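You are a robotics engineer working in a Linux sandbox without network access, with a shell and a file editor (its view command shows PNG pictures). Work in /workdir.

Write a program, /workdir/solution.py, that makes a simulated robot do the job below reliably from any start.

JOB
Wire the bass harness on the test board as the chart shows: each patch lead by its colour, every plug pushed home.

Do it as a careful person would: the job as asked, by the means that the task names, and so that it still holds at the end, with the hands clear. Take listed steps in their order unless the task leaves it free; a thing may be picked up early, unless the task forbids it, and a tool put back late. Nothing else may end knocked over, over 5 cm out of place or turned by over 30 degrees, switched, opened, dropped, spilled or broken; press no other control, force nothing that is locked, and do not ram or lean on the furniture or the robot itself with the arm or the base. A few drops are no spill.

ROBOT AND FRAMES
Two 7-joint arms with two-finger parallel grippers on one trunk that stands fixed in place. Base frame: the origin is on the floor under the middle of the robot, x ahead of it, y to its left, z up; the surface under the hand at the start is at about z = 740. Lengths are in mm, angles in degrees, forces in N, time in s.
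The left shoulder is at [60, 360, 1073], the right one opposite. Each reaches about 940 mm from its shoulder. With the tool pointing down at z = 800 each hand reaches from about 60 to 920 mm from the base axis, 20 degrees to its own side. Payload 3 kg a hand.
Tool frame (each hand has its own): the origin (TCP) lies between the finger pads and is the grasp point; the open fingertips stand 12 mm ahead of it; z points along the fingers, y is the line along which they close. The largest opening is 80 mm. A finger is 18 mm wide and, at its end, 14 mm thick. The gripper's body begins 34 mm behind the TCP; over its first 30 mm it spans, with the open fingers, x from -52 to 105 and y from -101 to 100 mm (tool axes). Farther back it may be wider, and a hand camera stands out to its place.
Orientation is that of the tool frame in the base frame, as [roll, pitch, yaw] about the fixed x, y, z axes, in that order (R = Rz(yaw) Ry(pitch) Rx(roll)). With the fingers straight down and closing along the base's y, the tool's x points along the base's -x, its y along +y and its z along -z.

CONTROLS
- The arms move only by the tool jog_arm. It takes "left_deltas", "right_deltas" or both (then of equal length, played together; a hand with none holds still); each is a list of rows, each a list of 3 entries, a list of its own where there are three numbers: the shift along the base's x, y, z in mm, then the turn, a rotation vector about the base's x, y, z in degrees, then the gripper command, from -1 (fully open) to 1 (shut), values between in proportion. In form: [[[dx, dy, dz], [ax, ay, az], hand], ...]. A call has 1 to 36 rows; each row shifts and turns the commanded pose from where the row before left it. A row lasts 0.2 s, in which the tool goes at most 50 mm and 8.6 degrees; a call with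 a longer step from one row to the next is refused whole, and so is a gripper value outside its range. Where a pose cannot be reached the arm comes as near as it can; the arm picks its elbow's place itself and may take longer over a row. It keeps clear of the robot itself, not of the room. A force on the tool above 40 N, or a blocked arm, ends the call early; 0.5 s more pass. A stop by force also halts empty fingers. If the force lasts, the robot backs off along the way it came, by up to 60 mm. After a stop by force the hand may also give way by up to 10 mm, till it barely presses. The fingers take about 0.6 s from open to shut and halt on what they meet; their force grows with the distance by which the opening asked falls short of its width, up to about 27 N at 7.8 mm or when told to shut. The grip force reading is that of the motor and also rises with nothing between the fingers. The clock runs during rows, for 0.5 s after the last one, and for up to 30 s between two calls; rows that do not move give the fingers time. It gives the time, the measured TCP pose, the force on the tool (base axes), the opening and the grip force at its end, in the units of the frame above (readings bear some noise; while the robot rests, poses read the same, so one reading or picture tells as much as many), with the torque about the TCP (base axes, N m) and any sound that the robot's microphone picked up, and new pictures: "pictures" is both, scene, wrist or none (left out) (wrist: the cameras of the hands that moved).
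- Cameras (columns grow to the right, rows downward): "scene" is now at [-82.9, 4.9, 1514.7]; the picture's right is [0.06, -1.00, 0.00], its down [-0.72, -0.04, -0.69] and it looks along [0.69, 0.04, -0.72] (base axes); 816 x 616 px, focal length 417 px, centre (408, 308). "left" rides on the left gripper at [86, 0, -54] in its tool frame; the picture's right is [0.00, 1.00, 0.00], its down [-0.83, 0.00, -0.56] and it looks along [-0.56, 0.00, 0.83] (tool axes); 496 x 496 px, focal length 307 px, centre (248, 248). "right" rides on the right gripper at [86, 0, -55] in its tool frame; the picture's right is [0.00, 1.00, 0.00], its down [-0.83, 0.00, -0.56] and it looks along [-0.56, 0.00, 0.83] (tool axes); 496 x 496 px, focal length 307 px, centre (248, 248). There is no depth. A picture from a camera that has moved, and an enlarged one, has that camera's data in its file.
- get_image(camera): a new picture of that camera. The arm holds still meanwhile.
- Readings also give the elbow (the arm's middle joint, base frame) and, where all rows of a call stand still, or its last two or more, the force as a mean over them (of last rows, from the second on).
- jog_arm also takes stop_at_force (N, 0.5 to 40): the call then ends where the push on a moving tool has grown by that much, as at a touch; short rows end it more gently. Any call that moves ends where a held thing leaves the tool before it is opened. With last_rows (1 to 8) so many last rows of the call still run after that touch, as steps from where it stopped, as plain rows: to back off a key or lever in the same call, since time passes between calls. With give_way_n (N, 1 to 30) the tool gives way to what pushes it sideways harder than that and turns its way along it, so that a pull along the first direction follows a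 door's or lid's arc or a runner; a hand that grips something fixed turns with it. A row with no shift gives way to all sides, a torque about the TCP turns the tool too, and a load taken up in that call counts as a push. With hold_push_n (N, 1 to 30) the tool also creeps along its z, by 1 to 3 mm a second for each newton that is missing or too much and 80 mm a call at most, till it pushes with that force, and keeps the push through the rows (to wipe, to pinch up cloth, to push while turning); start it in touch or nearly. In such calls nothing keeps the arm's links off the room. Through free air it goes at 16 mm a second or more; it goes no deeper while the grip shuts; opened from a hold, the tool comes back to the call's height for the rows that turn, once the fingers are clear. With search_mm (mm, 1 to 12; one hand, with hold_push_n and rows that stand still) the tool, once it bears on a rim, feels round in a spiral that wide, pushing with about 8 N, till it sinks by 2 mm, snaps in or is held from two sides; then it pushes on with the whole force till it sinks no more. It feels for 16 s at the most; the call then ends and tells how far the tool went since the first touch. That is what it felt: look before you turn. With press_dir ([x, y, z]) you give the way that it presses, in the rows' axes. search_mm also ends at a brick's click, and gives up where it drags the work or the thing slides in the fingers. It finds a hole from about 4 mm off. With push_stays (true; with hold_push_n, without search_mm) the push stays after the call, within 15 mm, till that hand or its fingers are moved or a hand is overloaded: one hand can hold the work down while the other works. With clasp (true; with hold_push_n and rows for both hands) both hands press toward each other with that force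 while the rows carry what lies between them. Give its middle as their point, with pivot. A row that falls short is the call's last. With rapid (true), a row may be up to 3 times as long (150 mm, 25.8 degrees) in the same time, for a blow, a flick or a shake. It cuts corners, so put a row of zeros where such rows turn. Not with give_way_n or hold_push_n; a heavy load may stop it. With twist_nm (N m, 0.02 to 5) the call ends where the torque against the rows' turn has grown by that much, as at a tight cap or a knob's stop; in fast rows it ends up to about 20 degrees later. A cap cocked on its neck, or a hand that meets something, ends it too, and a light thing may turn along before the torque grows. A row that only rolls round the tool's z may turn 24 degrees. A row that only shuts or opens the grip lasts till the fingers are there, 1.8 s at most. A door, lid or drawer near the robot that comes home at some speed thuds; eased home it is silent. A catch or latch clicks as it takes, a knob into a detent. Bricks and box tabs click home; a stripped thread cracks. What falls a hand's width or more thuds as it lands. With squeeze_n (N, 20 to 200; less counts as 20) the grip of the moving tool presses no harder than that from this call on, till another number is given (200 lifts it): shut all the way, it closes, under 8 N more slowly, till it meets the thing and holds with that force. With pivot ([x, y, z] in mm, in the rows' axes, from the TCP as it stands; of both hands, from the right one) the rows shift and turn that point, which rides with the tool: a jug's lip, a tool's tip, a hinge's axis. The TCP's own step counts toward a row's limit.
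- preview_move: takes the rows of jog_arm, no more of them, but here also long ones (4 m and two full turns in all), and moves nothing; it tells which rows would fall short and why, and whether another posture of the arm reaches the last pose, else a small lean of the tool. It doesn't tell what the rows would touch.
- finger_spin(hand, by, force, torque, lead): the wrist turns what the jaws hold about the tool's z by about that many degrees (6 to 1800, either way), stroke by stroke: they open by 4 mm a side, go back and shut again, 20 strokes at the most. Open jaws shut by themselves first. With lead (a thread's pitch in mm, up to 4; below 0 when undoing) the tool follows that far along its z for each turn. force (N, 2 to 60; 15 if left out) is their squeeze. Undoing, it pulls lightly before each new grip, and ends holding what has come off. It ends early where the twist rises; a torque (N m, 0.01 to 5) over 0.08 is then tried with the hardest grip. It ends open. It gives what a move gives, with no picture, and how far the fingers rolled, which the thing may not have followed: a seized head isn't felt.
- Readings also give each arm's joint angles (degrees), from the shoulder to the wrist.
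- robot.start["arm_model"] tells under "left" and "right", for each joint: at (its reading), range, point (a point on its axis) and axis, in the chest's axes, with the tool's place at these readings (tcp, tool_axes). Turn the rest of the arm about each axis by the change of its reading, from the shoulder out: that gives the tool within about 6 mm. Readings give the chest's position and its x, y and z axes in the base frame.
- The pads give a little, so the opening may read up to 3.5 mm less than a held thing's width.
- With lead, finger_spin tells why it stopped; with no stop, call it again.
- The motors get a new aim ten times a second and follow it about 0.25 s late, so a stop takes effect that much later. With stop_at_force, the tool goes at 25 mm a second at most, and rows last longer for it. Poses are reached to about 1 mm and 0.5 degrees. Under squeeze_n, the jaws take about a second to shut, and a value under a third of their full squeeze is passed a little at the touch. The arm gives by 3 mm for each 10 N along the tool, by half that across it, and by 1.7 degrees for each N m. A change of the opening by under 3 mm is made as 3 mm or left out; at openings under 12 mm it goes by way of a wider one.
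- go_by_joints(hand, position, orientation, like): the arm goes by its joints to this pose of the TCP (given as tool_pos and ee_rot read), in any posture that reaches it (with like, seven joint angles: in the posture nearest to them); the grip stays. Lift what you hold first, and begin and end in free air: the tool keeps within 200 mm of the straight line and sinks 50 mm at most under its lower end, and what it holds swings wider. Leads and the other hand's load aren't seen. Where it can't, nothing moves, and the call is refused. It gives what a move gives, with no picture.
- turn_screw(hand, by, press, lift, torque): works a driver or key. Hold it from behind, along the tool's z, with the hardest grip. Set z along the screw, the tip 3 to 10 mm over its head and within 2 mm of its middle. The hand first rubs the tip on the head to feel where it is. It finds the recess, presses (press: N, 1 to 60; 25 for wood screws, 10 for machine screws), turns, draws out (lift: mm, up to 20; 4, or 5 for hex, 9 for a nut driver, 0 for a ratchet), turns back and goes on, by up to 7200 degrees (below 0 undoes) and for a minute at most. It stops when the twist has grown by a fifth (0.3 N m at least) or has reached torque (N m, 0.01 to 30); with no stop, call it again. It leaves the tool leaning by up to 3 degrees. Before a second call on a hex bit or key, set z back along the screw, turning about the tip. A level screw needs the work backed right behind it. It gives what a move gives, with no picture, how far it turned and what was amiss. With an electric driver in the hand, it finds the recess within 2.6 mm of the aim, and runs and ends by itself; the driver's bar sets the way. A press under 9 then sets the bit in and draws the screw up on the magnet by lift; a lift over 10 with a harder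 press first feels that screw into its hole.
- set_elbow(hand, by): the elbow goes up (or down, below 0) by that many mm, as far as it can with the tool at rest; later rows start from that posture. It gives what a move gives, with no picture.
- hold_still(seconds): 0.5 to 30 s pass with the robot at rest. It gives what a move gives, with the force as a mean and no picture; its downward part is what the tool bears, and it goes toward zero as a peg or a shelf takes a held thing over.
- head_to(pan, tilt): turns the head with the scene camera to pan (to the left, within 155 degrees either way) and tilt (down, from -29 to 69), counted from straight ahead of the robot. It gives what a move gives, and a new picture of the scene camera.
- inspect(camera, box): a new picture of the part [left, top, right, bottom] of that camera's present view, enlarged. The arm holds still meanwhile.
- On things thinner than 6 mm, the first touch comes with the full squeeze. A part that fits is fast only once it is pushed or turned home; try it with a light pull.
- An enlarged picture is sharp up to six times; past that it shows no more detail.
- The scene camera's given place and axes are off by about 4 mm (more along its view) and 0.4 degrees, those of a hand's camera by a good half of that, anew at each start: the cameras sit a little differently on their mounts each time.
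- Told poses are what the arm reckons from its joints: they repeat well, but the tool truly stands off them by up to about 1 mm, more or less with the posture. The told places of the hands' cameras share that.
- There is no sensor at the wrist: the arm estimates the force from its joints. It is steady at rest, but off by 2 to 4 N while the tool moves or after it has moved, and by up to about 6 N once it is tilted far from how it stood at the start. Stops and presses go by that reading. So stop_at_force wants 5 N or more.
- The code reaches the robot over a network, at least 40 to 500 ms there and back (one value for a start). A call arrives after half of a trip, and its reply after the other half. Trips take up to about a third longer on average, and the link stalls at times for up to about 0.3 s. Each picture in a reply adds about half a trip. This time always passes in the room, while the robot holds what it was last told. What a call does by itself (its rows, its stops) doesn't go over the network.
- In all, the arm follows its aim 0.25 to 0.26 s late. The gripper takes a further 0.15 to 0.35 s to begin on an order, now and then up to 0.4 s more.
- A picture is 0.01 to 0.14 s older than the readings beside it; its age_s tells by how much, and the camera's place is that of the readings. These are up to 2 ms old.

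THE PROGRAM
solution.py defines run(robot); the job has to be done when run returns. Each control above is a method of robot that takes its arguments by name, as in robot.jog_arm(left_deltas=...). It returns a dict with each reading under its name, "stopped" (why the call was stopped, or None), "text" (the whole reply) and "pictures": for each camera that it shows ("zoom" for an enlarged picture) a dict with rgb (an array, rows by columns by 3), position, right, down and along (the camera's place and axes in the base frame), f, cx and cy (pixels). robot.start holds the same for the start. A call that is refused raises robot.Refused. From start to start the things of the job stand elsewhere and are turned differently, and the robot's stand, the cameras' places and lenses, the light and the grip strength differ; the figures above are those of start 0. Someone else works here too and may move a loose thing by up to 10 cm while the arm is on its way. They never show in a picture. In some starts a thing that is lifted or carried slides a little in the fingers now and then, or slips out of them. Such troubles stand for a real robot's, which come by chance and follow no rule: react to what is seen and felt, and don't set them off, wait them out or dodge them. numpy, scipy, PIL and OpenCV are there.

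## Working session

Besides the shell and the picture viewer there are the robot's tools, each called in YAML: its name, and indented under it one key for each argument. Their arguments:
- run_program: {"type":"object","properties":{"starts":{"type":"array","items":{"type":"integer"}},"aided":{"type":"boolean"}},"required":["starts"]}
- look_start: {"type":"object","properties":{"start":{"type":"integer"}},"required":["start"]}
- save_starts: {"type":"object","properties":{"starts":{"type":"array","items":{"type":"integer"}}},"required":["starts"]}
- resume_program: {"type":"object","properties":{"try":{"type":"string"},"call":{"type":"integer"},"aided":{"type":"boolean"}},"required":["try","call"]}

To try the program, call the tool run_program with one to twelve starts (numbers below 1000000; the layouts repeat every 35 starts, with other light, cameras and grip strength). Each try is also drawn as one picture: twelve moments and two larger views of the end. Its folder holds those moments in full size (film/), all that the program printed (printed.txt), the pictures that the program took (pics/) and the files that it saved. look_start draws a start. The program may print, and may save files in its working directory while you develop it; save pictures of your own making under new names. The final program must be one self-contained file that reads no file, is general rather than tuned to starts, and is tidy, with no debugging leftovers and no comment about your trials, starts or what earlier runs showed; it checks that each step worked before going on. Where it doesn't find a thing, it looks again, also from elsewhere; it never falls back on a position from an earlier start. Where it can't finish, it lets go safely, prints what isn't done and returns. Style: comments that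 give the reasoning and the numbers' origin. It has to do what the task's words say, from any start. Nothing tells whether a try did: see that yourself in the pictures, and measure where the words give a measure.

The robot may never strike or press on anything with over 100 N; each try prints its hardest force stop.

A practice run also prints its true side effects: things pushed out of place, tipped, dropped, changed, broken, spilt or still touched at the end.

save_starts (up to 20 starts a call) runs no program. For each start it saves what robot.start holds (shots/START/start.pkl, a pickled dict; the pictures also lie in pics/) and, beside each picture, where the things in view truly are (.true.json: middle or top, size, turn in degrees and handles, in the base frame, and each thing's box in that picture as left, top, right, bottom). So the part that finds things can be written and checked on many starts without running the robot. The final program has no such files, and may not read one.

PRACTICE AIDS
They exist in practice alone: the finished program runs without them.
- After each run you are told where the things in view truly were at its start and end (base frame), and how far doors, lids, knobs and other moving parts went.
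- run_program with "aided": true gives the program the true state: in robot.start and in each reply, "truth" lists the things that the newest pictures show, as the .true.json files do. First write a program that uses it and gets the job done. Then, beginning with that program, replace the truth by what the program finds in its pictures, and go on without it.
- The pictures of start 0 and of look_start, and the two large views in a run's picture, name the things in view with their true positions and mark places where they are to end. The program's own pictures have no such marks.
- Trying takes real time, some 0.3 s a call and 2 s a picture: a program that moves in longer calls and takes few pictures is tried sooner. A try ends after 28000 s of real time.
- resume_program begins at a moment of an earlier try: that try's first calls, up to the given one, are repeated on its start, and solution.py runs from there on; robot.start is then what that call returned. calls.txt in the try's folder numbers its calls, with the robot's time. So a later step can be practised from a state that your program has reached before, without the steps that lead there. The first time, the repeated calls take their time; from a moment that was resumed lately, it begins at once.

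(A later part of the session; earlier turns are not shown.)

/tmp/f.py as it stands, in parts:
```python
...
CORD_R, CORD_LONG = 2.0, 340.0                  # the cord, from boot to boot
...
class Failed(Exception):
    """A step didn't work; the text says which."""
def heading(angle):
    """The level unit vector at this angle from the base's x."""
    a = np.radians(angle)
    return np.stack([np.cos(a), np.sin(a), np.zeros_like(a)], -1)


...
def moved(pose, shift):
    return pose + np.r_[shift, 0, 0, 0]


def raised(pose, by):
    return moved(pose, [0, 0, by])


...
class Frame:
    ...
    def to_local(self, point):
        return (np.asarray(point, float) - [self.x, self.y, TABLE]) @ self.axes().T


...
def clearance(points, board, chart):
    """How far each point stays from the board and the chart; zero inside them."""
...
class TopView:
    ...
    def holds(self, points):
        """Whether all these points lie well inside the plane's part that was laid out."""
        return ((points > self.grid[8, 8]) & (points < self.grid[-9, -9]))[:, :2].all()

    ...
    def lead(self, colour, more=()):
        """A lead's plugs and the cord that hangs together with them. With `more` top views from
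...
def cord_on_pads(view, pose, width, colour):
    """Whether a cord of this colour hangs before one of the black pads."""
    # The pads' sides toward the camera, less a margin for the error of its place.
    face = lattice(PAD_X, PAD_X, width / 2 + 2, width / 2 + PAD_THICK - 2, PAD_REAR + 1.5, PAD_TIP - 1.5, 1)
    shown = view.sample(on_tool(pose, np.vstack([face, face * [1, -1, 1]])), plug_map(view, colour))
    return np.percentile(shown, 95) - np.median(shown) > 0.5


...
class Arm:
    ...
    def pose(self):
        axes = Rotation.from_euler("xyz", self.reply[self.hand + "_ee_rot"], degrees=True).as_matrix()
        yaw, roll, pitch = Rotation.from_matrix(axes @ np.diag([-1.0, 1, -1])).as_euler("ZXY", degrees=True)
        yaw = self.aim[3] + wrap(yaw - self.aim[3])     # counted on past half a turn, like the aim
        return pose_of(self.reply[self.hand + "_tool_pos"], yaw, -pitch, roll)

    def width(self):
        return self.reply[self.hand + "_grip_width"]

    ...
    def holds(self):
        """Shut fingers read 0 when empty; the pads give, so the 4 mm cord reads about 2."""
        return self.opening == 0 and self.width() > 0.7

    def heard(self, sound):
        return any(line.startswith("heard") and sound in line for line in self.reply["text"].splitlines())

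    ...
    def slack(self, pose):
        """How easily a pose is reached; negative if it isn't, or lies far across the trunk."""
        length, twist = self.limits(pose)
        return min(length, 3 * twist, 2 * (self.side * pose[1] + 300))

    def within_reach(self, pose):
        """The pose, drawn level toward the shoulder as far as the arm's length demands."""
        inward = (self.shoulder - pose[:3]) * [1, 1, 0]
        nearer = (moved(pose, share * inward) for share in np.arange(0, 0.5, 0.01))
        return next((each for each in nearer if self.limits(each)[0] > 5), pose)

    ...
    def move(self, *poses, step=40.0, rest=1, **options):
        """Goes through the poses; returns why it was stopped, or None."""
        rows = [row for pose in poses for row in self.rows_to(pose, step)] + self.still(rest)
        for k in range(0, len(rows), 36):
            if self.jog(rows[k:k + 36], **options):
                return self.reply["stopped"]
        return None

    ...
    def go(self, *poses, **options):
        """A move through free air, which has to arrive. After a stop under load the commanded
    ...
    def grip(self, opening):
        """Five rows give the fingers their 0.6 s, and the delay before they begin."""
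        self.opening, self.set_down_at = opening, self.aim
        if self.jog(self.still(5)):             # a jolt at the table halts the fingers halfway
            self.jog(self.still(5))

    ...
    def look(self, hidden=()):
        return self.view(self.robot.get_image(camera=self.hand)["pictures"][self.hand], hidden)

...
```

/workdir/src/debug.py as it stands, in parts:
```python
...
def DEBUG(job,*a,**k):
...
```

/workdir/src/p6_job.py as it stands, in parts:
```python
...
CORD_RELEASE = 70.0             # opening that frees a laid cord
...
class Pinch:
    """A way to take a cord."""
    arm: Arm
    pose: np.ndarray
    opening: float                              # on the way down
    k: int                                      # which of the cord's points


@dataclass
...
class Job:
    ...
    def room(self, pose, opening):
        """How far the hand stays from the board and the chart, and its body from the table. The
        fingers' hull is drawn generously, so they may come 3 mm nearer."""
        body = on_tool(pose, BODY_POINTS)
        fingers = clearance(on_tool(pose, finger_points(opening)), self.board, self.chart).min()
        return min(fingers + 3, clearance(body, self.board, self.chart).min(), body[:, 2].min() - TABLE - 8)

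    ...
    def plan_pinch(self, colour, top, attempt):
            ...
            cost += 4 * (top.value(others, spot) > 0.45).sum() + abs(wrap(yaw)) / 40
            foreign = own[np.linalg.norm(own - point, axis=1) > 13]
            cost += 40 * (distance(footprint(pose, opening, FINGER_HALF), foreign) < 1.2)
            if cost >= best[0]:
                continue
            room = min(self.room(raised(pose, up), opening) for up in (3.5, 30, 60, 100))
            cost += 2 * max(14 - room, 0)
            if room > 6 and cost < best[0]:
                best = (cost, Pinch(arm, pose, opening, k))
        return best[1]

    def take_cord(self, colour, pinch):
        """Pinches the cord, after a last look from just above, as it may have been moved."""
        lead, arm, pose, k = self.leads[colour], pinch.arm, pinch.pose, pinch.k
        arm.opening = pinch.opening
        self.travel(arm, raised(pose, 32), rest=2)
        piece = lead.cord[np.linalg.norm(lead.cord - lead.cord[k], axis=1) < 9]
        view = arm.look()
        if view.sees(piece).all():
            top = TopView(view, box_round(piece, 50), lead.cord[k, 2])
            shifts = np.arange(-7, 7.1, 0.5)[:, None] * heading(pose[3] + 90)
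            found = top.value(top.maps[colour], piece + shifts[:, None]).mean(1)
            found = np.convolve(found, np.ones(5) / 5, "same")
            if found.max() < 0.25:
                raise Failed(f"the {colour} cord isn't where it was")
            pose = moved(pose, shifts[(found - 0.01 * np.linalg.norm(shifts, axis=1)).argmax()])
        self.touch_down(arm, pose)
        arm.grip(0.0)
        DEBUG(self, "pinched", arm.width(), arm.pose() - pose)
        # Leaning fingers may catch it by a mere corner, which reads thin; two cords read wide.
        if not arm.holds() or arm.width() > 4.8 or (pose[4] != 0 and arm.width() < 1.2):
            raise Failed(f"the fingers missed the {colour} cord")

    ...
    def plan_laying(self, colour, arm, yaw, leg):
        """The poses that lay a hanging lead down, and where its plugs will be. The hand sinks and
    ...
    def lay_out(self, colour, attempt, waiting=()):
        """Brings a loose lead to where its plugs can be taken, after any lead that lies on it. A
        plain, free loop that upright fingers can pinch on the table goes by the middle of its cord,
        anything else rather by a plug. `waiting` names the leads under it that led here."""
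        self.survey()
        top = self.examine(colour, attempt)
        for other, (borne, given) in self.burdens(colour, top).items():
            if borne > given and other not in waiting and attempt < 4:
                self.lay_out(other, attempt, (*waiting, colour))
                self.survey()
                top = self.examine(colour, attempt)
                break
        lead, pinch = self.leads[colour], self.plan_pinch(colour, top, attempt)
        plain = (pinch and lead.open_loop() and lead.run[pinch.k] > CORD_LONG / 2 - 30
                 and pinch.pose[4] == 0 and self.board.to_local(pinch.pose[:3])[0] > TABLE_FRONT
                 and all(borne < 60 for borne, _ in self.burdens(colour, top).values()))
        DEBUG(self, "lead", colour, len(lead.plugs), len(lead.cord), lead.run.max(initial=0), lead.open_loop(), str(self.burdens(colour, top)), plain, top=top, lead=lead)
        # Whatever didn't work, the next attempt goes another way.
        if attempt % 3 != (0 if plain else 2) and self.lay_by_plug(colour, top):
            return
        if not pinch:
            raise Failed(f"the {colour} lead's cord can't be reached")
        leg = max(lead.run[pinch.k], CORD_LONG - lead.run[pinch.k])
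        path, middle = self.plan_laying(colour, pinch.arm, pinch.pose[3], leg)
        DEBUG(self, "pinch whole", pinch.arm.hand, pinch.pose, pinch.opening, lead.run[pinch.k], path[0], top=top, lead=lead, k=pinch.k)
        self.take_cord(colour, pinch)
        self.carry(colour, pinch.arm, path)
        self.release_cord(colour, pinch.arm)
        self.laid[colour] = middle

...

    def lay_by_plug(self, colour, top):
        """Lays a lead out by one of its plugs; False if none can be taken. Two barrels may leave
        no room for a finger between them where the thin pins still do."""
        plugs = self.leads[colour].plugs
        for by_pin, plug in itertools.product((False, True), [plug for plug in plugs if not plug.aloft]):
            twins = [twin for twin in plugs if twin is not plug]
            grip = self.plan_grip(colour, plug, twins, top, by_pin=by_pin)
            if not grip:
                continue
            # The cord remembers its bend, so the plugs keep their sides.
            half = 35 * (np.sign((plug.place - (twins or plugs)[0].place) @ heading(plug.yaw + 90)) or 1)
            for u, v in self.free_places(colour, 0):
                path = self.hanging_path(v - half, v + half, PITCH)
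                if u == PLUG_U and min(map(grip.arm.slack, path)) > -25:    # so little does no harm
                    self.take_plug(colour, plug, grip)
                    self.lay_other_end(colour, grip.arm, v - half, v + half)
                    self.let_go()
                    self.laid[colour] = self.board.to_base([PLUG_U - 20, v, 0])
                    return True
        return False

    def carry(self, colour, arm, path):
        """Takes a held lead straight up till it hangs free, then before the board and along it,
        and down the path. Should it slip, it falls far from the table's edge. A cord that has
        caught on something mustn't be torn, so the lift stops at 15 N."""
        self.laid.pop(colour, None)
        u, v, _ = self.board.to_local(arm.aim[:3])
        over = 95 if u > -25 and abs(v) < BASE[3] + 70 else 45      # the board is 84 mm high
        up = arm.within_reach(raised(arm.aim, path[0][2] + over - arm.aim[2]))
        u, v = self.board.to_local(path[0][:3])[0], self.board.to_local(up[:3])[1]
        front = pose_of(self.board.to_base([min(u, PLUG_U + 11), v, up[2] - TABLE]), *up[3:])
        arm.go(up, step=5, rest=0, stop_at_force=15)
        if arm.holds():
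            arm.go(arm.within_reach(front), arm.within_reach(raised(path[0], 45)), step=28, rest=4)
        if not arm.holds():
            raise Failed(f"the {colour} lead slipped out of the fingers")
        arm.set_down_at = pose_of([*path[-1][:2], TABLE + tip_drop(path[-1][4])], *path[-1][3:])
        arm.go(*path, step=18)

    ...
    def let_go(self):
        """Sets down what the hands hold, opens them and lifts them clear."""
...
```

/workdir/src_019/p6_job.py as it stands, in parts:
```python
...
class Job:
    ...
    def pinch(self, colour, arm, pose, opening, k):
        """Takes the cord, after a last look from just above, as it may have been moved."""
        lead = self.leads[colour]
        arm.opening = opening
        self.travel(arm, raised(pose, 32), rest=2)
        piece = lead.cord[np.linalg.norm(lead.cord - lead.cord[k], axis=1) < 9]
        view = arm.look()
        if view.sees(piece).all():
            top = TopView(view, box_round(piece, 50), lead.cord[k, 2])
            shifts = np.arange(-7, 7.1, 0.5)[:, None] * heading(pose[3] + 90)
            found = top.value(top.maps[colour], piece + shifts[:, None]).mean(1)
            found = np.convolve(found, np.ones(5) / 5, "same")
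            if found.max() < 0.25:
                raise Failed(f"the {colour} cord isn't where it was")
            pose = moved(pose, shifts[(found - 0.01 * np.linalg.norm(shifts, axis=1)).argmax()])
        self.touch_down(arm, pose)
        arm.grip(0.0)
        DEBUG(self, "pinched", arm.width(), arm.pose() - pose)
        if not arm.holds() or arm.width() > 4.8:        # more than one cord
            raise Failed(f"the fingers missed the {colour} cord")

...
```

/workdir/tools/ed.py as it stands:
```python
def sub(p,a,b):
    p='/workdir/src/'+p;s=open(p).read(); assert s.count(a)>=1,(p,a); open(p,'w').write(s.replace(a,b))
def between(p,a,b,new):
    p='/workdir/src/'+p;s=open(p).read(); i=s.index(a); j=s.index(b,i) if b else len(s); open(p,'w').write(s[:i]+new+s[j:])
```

View /workdir/v/b.png

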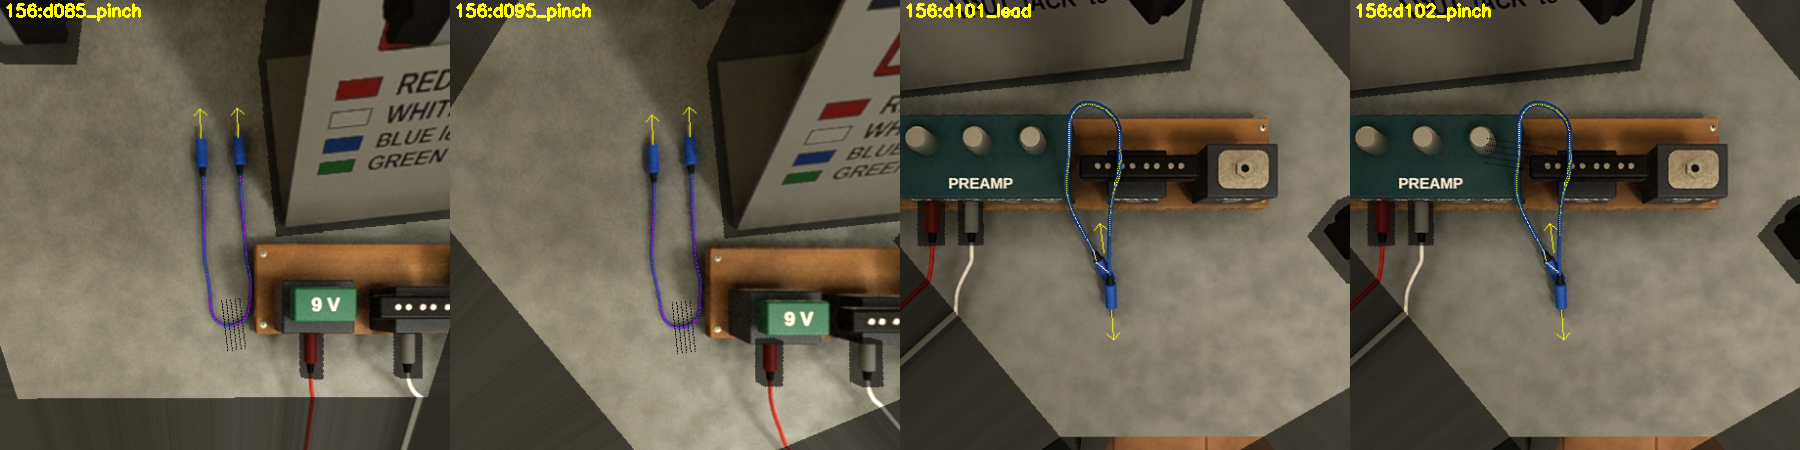

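View /workdir/v/a.png

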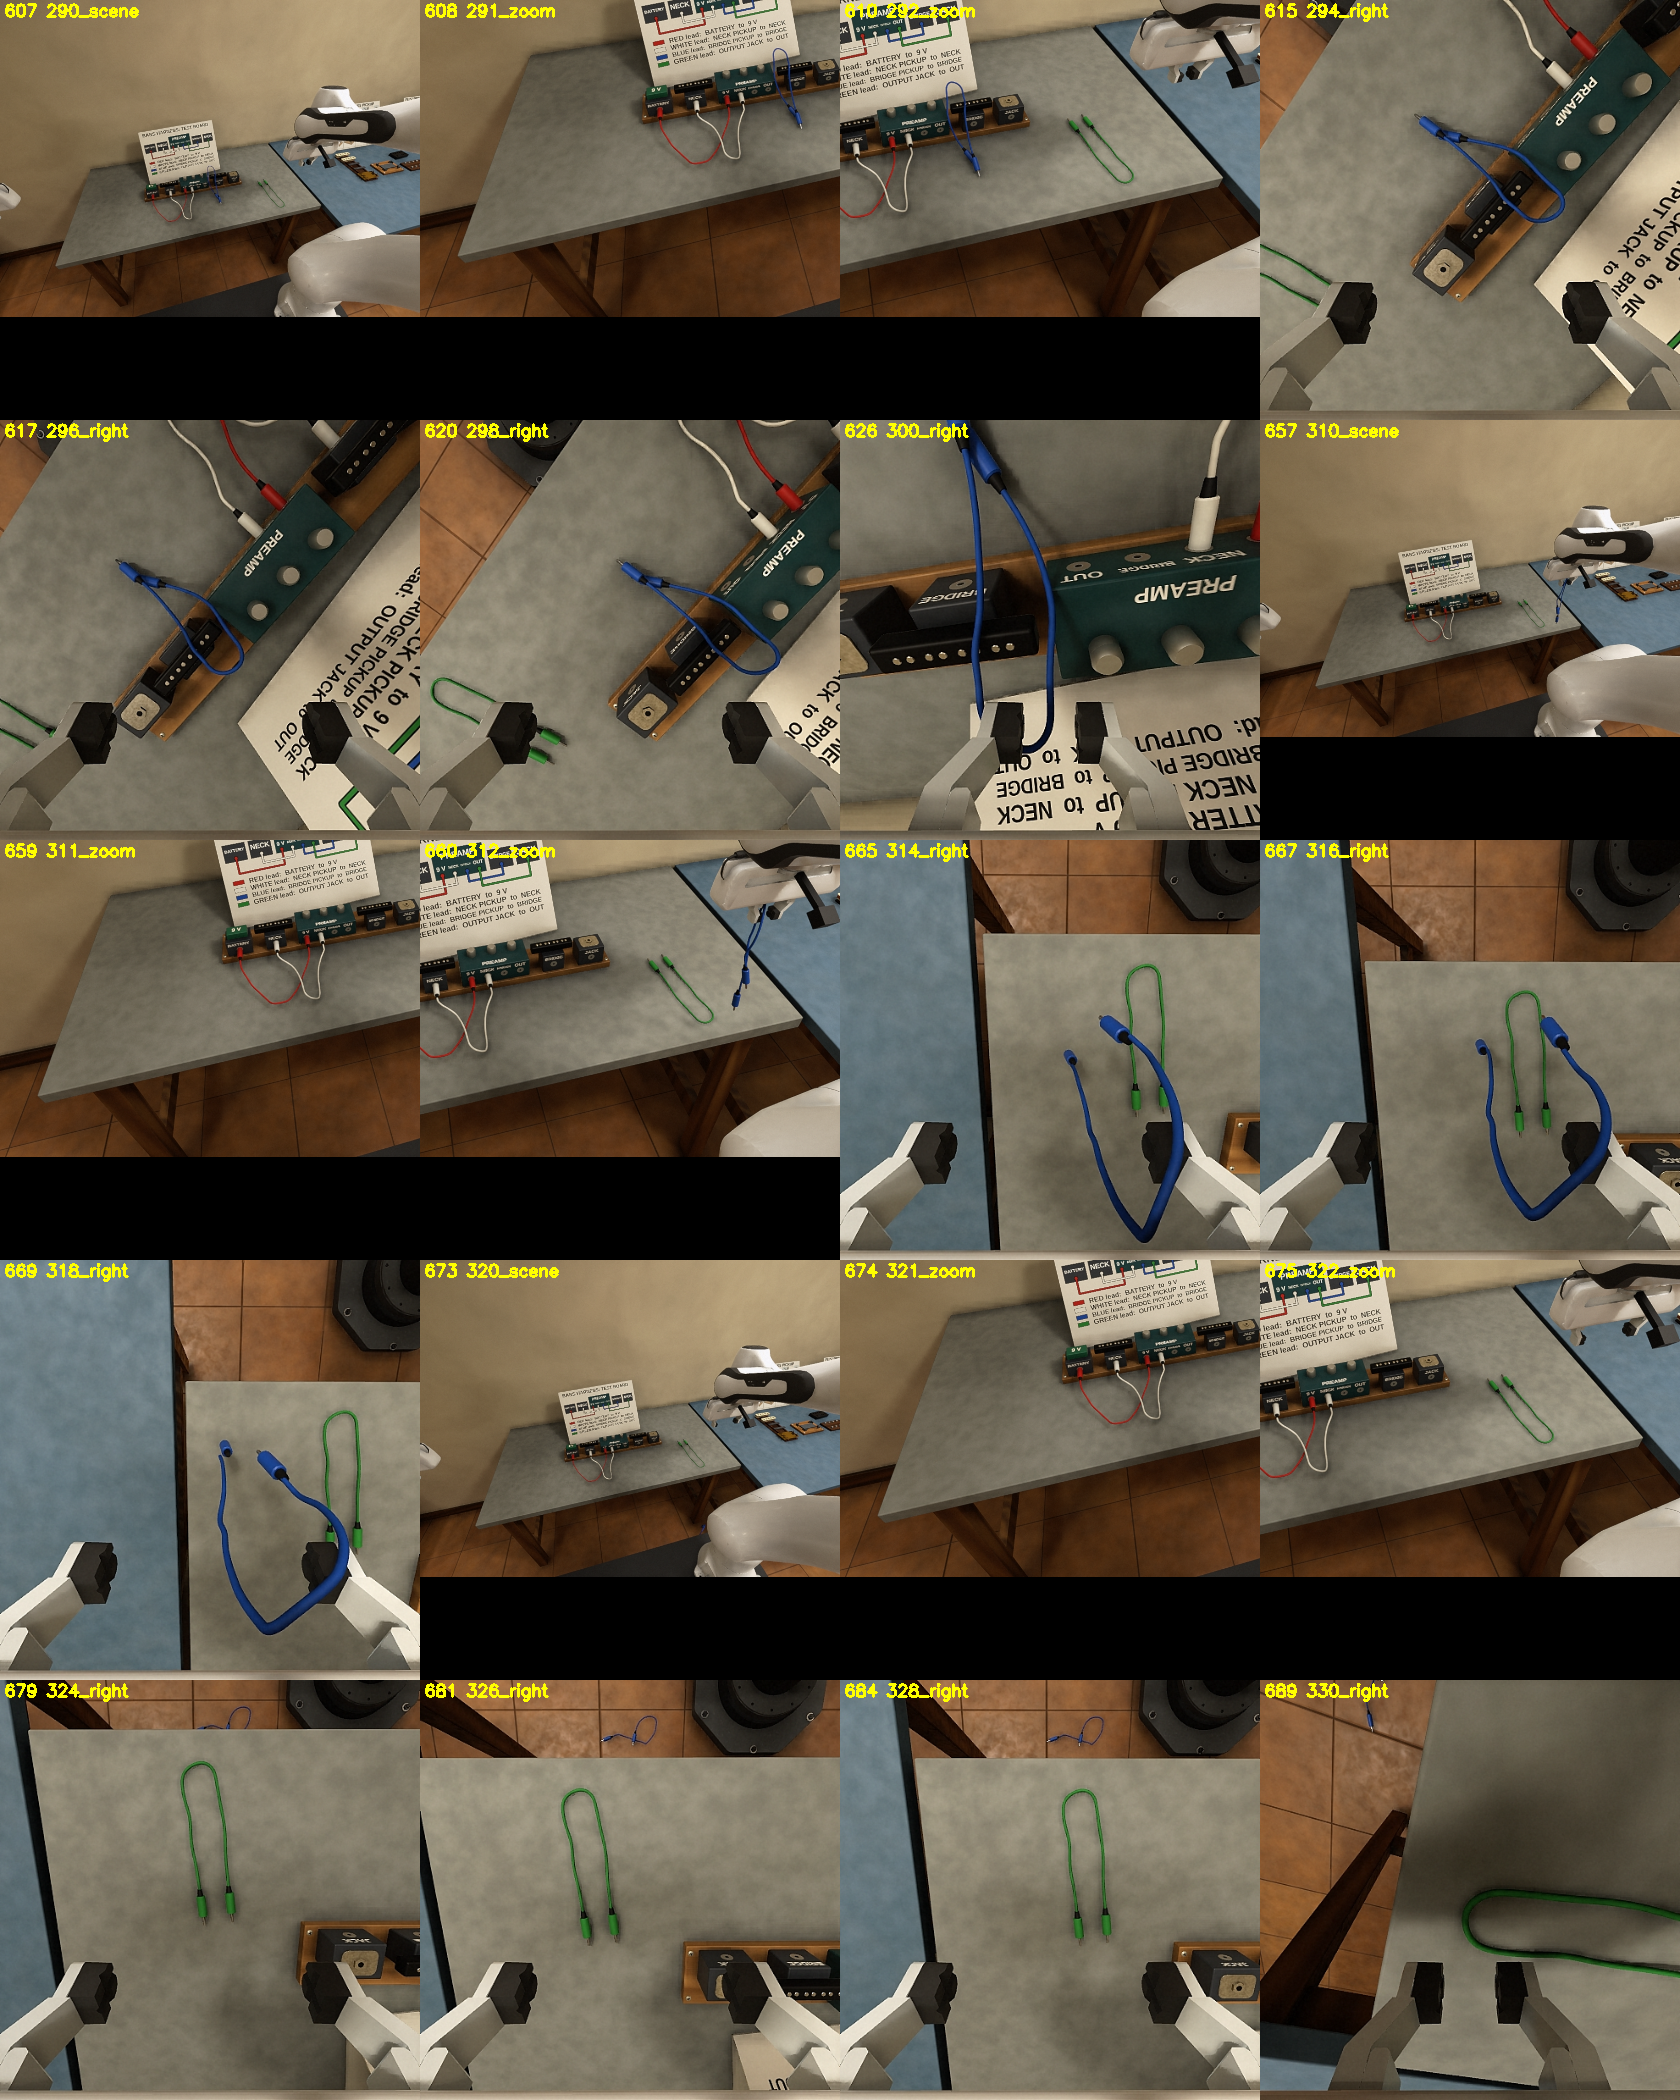

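```bash
cd /workdir; cp -r src src_027; python3 - <<'E'
import sys; sys.path.insert(0,'tools')
from ed import sub,between
f='p6_job.py'
sub(f,"""    k: int                                      # which of the cord's points
""","""    k: int                                      # which of the cord's points
    weak: bool                                  # leaning fingers get a flat cord by a mere corner
""")
sub(f,"Pinch(arm, pose, opening, k))","Pinch(arm, pose, opening, k, weak=pitch != 0 and point[2] < floor + 7))")
sub(f,"""        # Leaning fingers may catch it by a mere corner, which reads thin; two cords read wide.
        if not arm.holds() or arm.width() > 4.8 or (pose[4] != 0 and arm.width() < 1.2):
""","""        if not arm.holds() or arm.width() > 4.8:        # more than one cord
""")
between(f,"        leg = max(lead.run[pinch.k]","    def lay_by_plug",'''        if pinch.weak and self.drag_clear(colour, pinch):
            self.lay_out(colour, attempt, waiting)
        else:
            DEBUG(self, "pinch whole", pinch.arm.hand, pinch.pose, pinch.opening, lead.run[pinch.k], pinch.weak, top=top, lead=lead, k=pinch.k)
            self.lay_by_cord(colour, pinch)

    def drag_clear(self, colour, pinch):
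        """A weak pinch won't carry a lead, but will drag it out along the table to where the hand
        can stand upright, 80 mm from everything. False if it is there already, or can't get there."""
        arm, point, start = pinch.arm, self.leads[colour].cord[pinch.k], raised(pinch.pose, 8)
        if clearance(point, self.board, self.chart) > 60:
            return False
        outward = np.sign(self.board.to_local(point)[1])
        for way, angle in itertools.product(range(40, 260, 20), (120, 90, 150, 180)):
            shift = way * heading(self.board.yaw + outward * angle)
            end = moved(start, shift)
            if (clearance(point + shift, self.board, self.chart) > 80 and self.board.to_local(end[:3])[0] > -180
                    and arm.slack(end) > 0
                    and all(self.room(each, pinch.opening) > 6 for each in np.linspace(start, end, 14))):
                DEBUG(self, "drag", arm.hand, pinch.pose, way, angle)
                self.take_cord(colour, pinch)
                arm.go(raised(arm.aim, 8), end, step=5, stop_at_force=15)
                if not arm.holds():
                    raise Failed(f"the {colour} cord slipped out of the fingers")
                arm.set_down_at = moved(pinch.pose, shift)
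                self.let_go()
                return True
        return False

    def lay_by_cord(self, colour, pinch):
        """Lays a lead out by its cord. When that fails after the fingers have shut, the cord may
        hang behind a pad and would be carried off over the floor; so the open hand still goes the
        whole way, which wipes it off on the table."""
        arm, run = pinch.arm, self.leads[colour].run[pinch.k]
        path, middle = self.plan_laying(colour, arm, pinch.pose[3], max(run, CORD_LONG - run))
        try:
            self.take_cord(colour, pinch)
            self.carry(colour, arm, path)
        except Failed:
            if arm.aim[2] < pinch.pose[2] + 20 or arm.holds():
                self.let_go()
                self.carry(colour, arm, path)
                self.release_cord(colour, arm)
            raise
        self.release_cord(colour, arm)
        self.laid[colour] = middle

    def release_cord(self, colour, arm):
        """A springy loop may rise round the finger that stands inside it, and catch behind the
        pad. So the fingers open wide and move on into the loop before they rise, and farther
        if the cord still shows on them."""
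        low = arm.aim
        arm.grip(CORD_RELEASE)
        for forward in (30, 60, 90):
            inside = moved(low, forward * heading(self.board.yaw))
            arm.move(low, inside, raised(inside, 70), step=20)
            if not cord_on_pads(arm.look(), arm.pose(), arm.width(), colour):
                break

''')
sub(f,"""        if arm.holds():
            arm.go(arm.within_reach(front), arm.within_reach(raised(path[0], 45)), step=28, rest=4)
        if not arm.holds():
""","""        if not arm.lost_hold():
            arm.go(arm.within_reach(front), arm.within_reach(raised(path[0], 45)), step=28, rest=4)
        if arm.lost_hold():
""")
sub('p5_arm.py',"""    def heard(self""","""    def lost_hold(self):
        return self.opening == 0 and not self.holds()

    def heard(self""")
sub(f,"""                if not arm.holds():
                    raise Failed(f"the {colour} cord slipped""","""                if arm.lost_hold():
                    raise Failed(f"the {colour} cord slipped""")
sub(f,"When that fails after the fingers have shut, the cord may","When that fails with the fingers at the cord, it may")
E
sed -n '/def lay_out/,/def drag_clear/p' src/p6_job.py; tools/build.sh /tmp/f.py final; python3 tools/lint.py /tmp/f.py; awk 'length($0)>110{print NR": "$0}' /tmp/f.py
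```

```text
    def lay_out(self, colour, attempt, waiting=()):
        """Brings a loose lead to where its plugs can be taken, after any lead that lies on it. A
        plain, free loop that upright fingers can pinch on the table goes by the middle of its cord,
        anything else rather by a plug. `waiting` names the leads under it that led here."""
        self.survey()
        top = self.examine(colour, attempt)
        for other, (borne, given) in self.burdens(colour, top).items():
            if borne > given and other not in waiting and attempt < 4:
                self.lay_out(other, attempt, (*waiting, colour))
                self.survey()
                top = self.examine(colour, attempt)
                break
        lead, pinch = self.leads[colour], self.plan_pinch(colour, top, attempt)
        plain = (pinch and lead.open_loop() and lead.run[pinch.k] > CORD_LONG / 2 - 30
                 and pinch.pose[4] == 0 and self.board.to_local(pinch.pose[:3])[0] > TABLE_FRONT
                 and all(borne < 60 for borne, _ in self.burdens(colour, top).values()))
        DEBUG(self, "lead", colour, len(lead.plugs), len(lead.cord), lead.run.max(initial=0), lead.open_loop(), str(self.burdens(colour, top)), plain, top=top, lead=lead)
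        # Whatever didn't work, the next attempt goes another way.
        if attempt % 3 != (0 if plain else 2) and self.lay_by_plug(colour, top):
            return
        if not pinch:
            raise Failed(f"the {colour} lead's cord can't be reached")
        if pinch.weak and self.drag_clear(colour, pinch):
            self.lay_out(colour, attempt, waiting)
        else:
            DEBUG(self, "pinch whole", pinch.arm.hand, pinch.pose, pinch.opening, lead.run[pinch.k], pinch.weak, top=top, lead=lead, k=pinch.k)
            self.lay_by_cord(colour, pinch)

    def drag_clear(self, colour, pinch):
unused globals []
unused defs ['__init__', '__init__', '__init__', '__init__']
unused attrs set()
unknown attrs set()
1292:             if (clearance(point + shift, self.board, self.chart) > 80 and self.board.to_local(end[:3])[0] > -180
```

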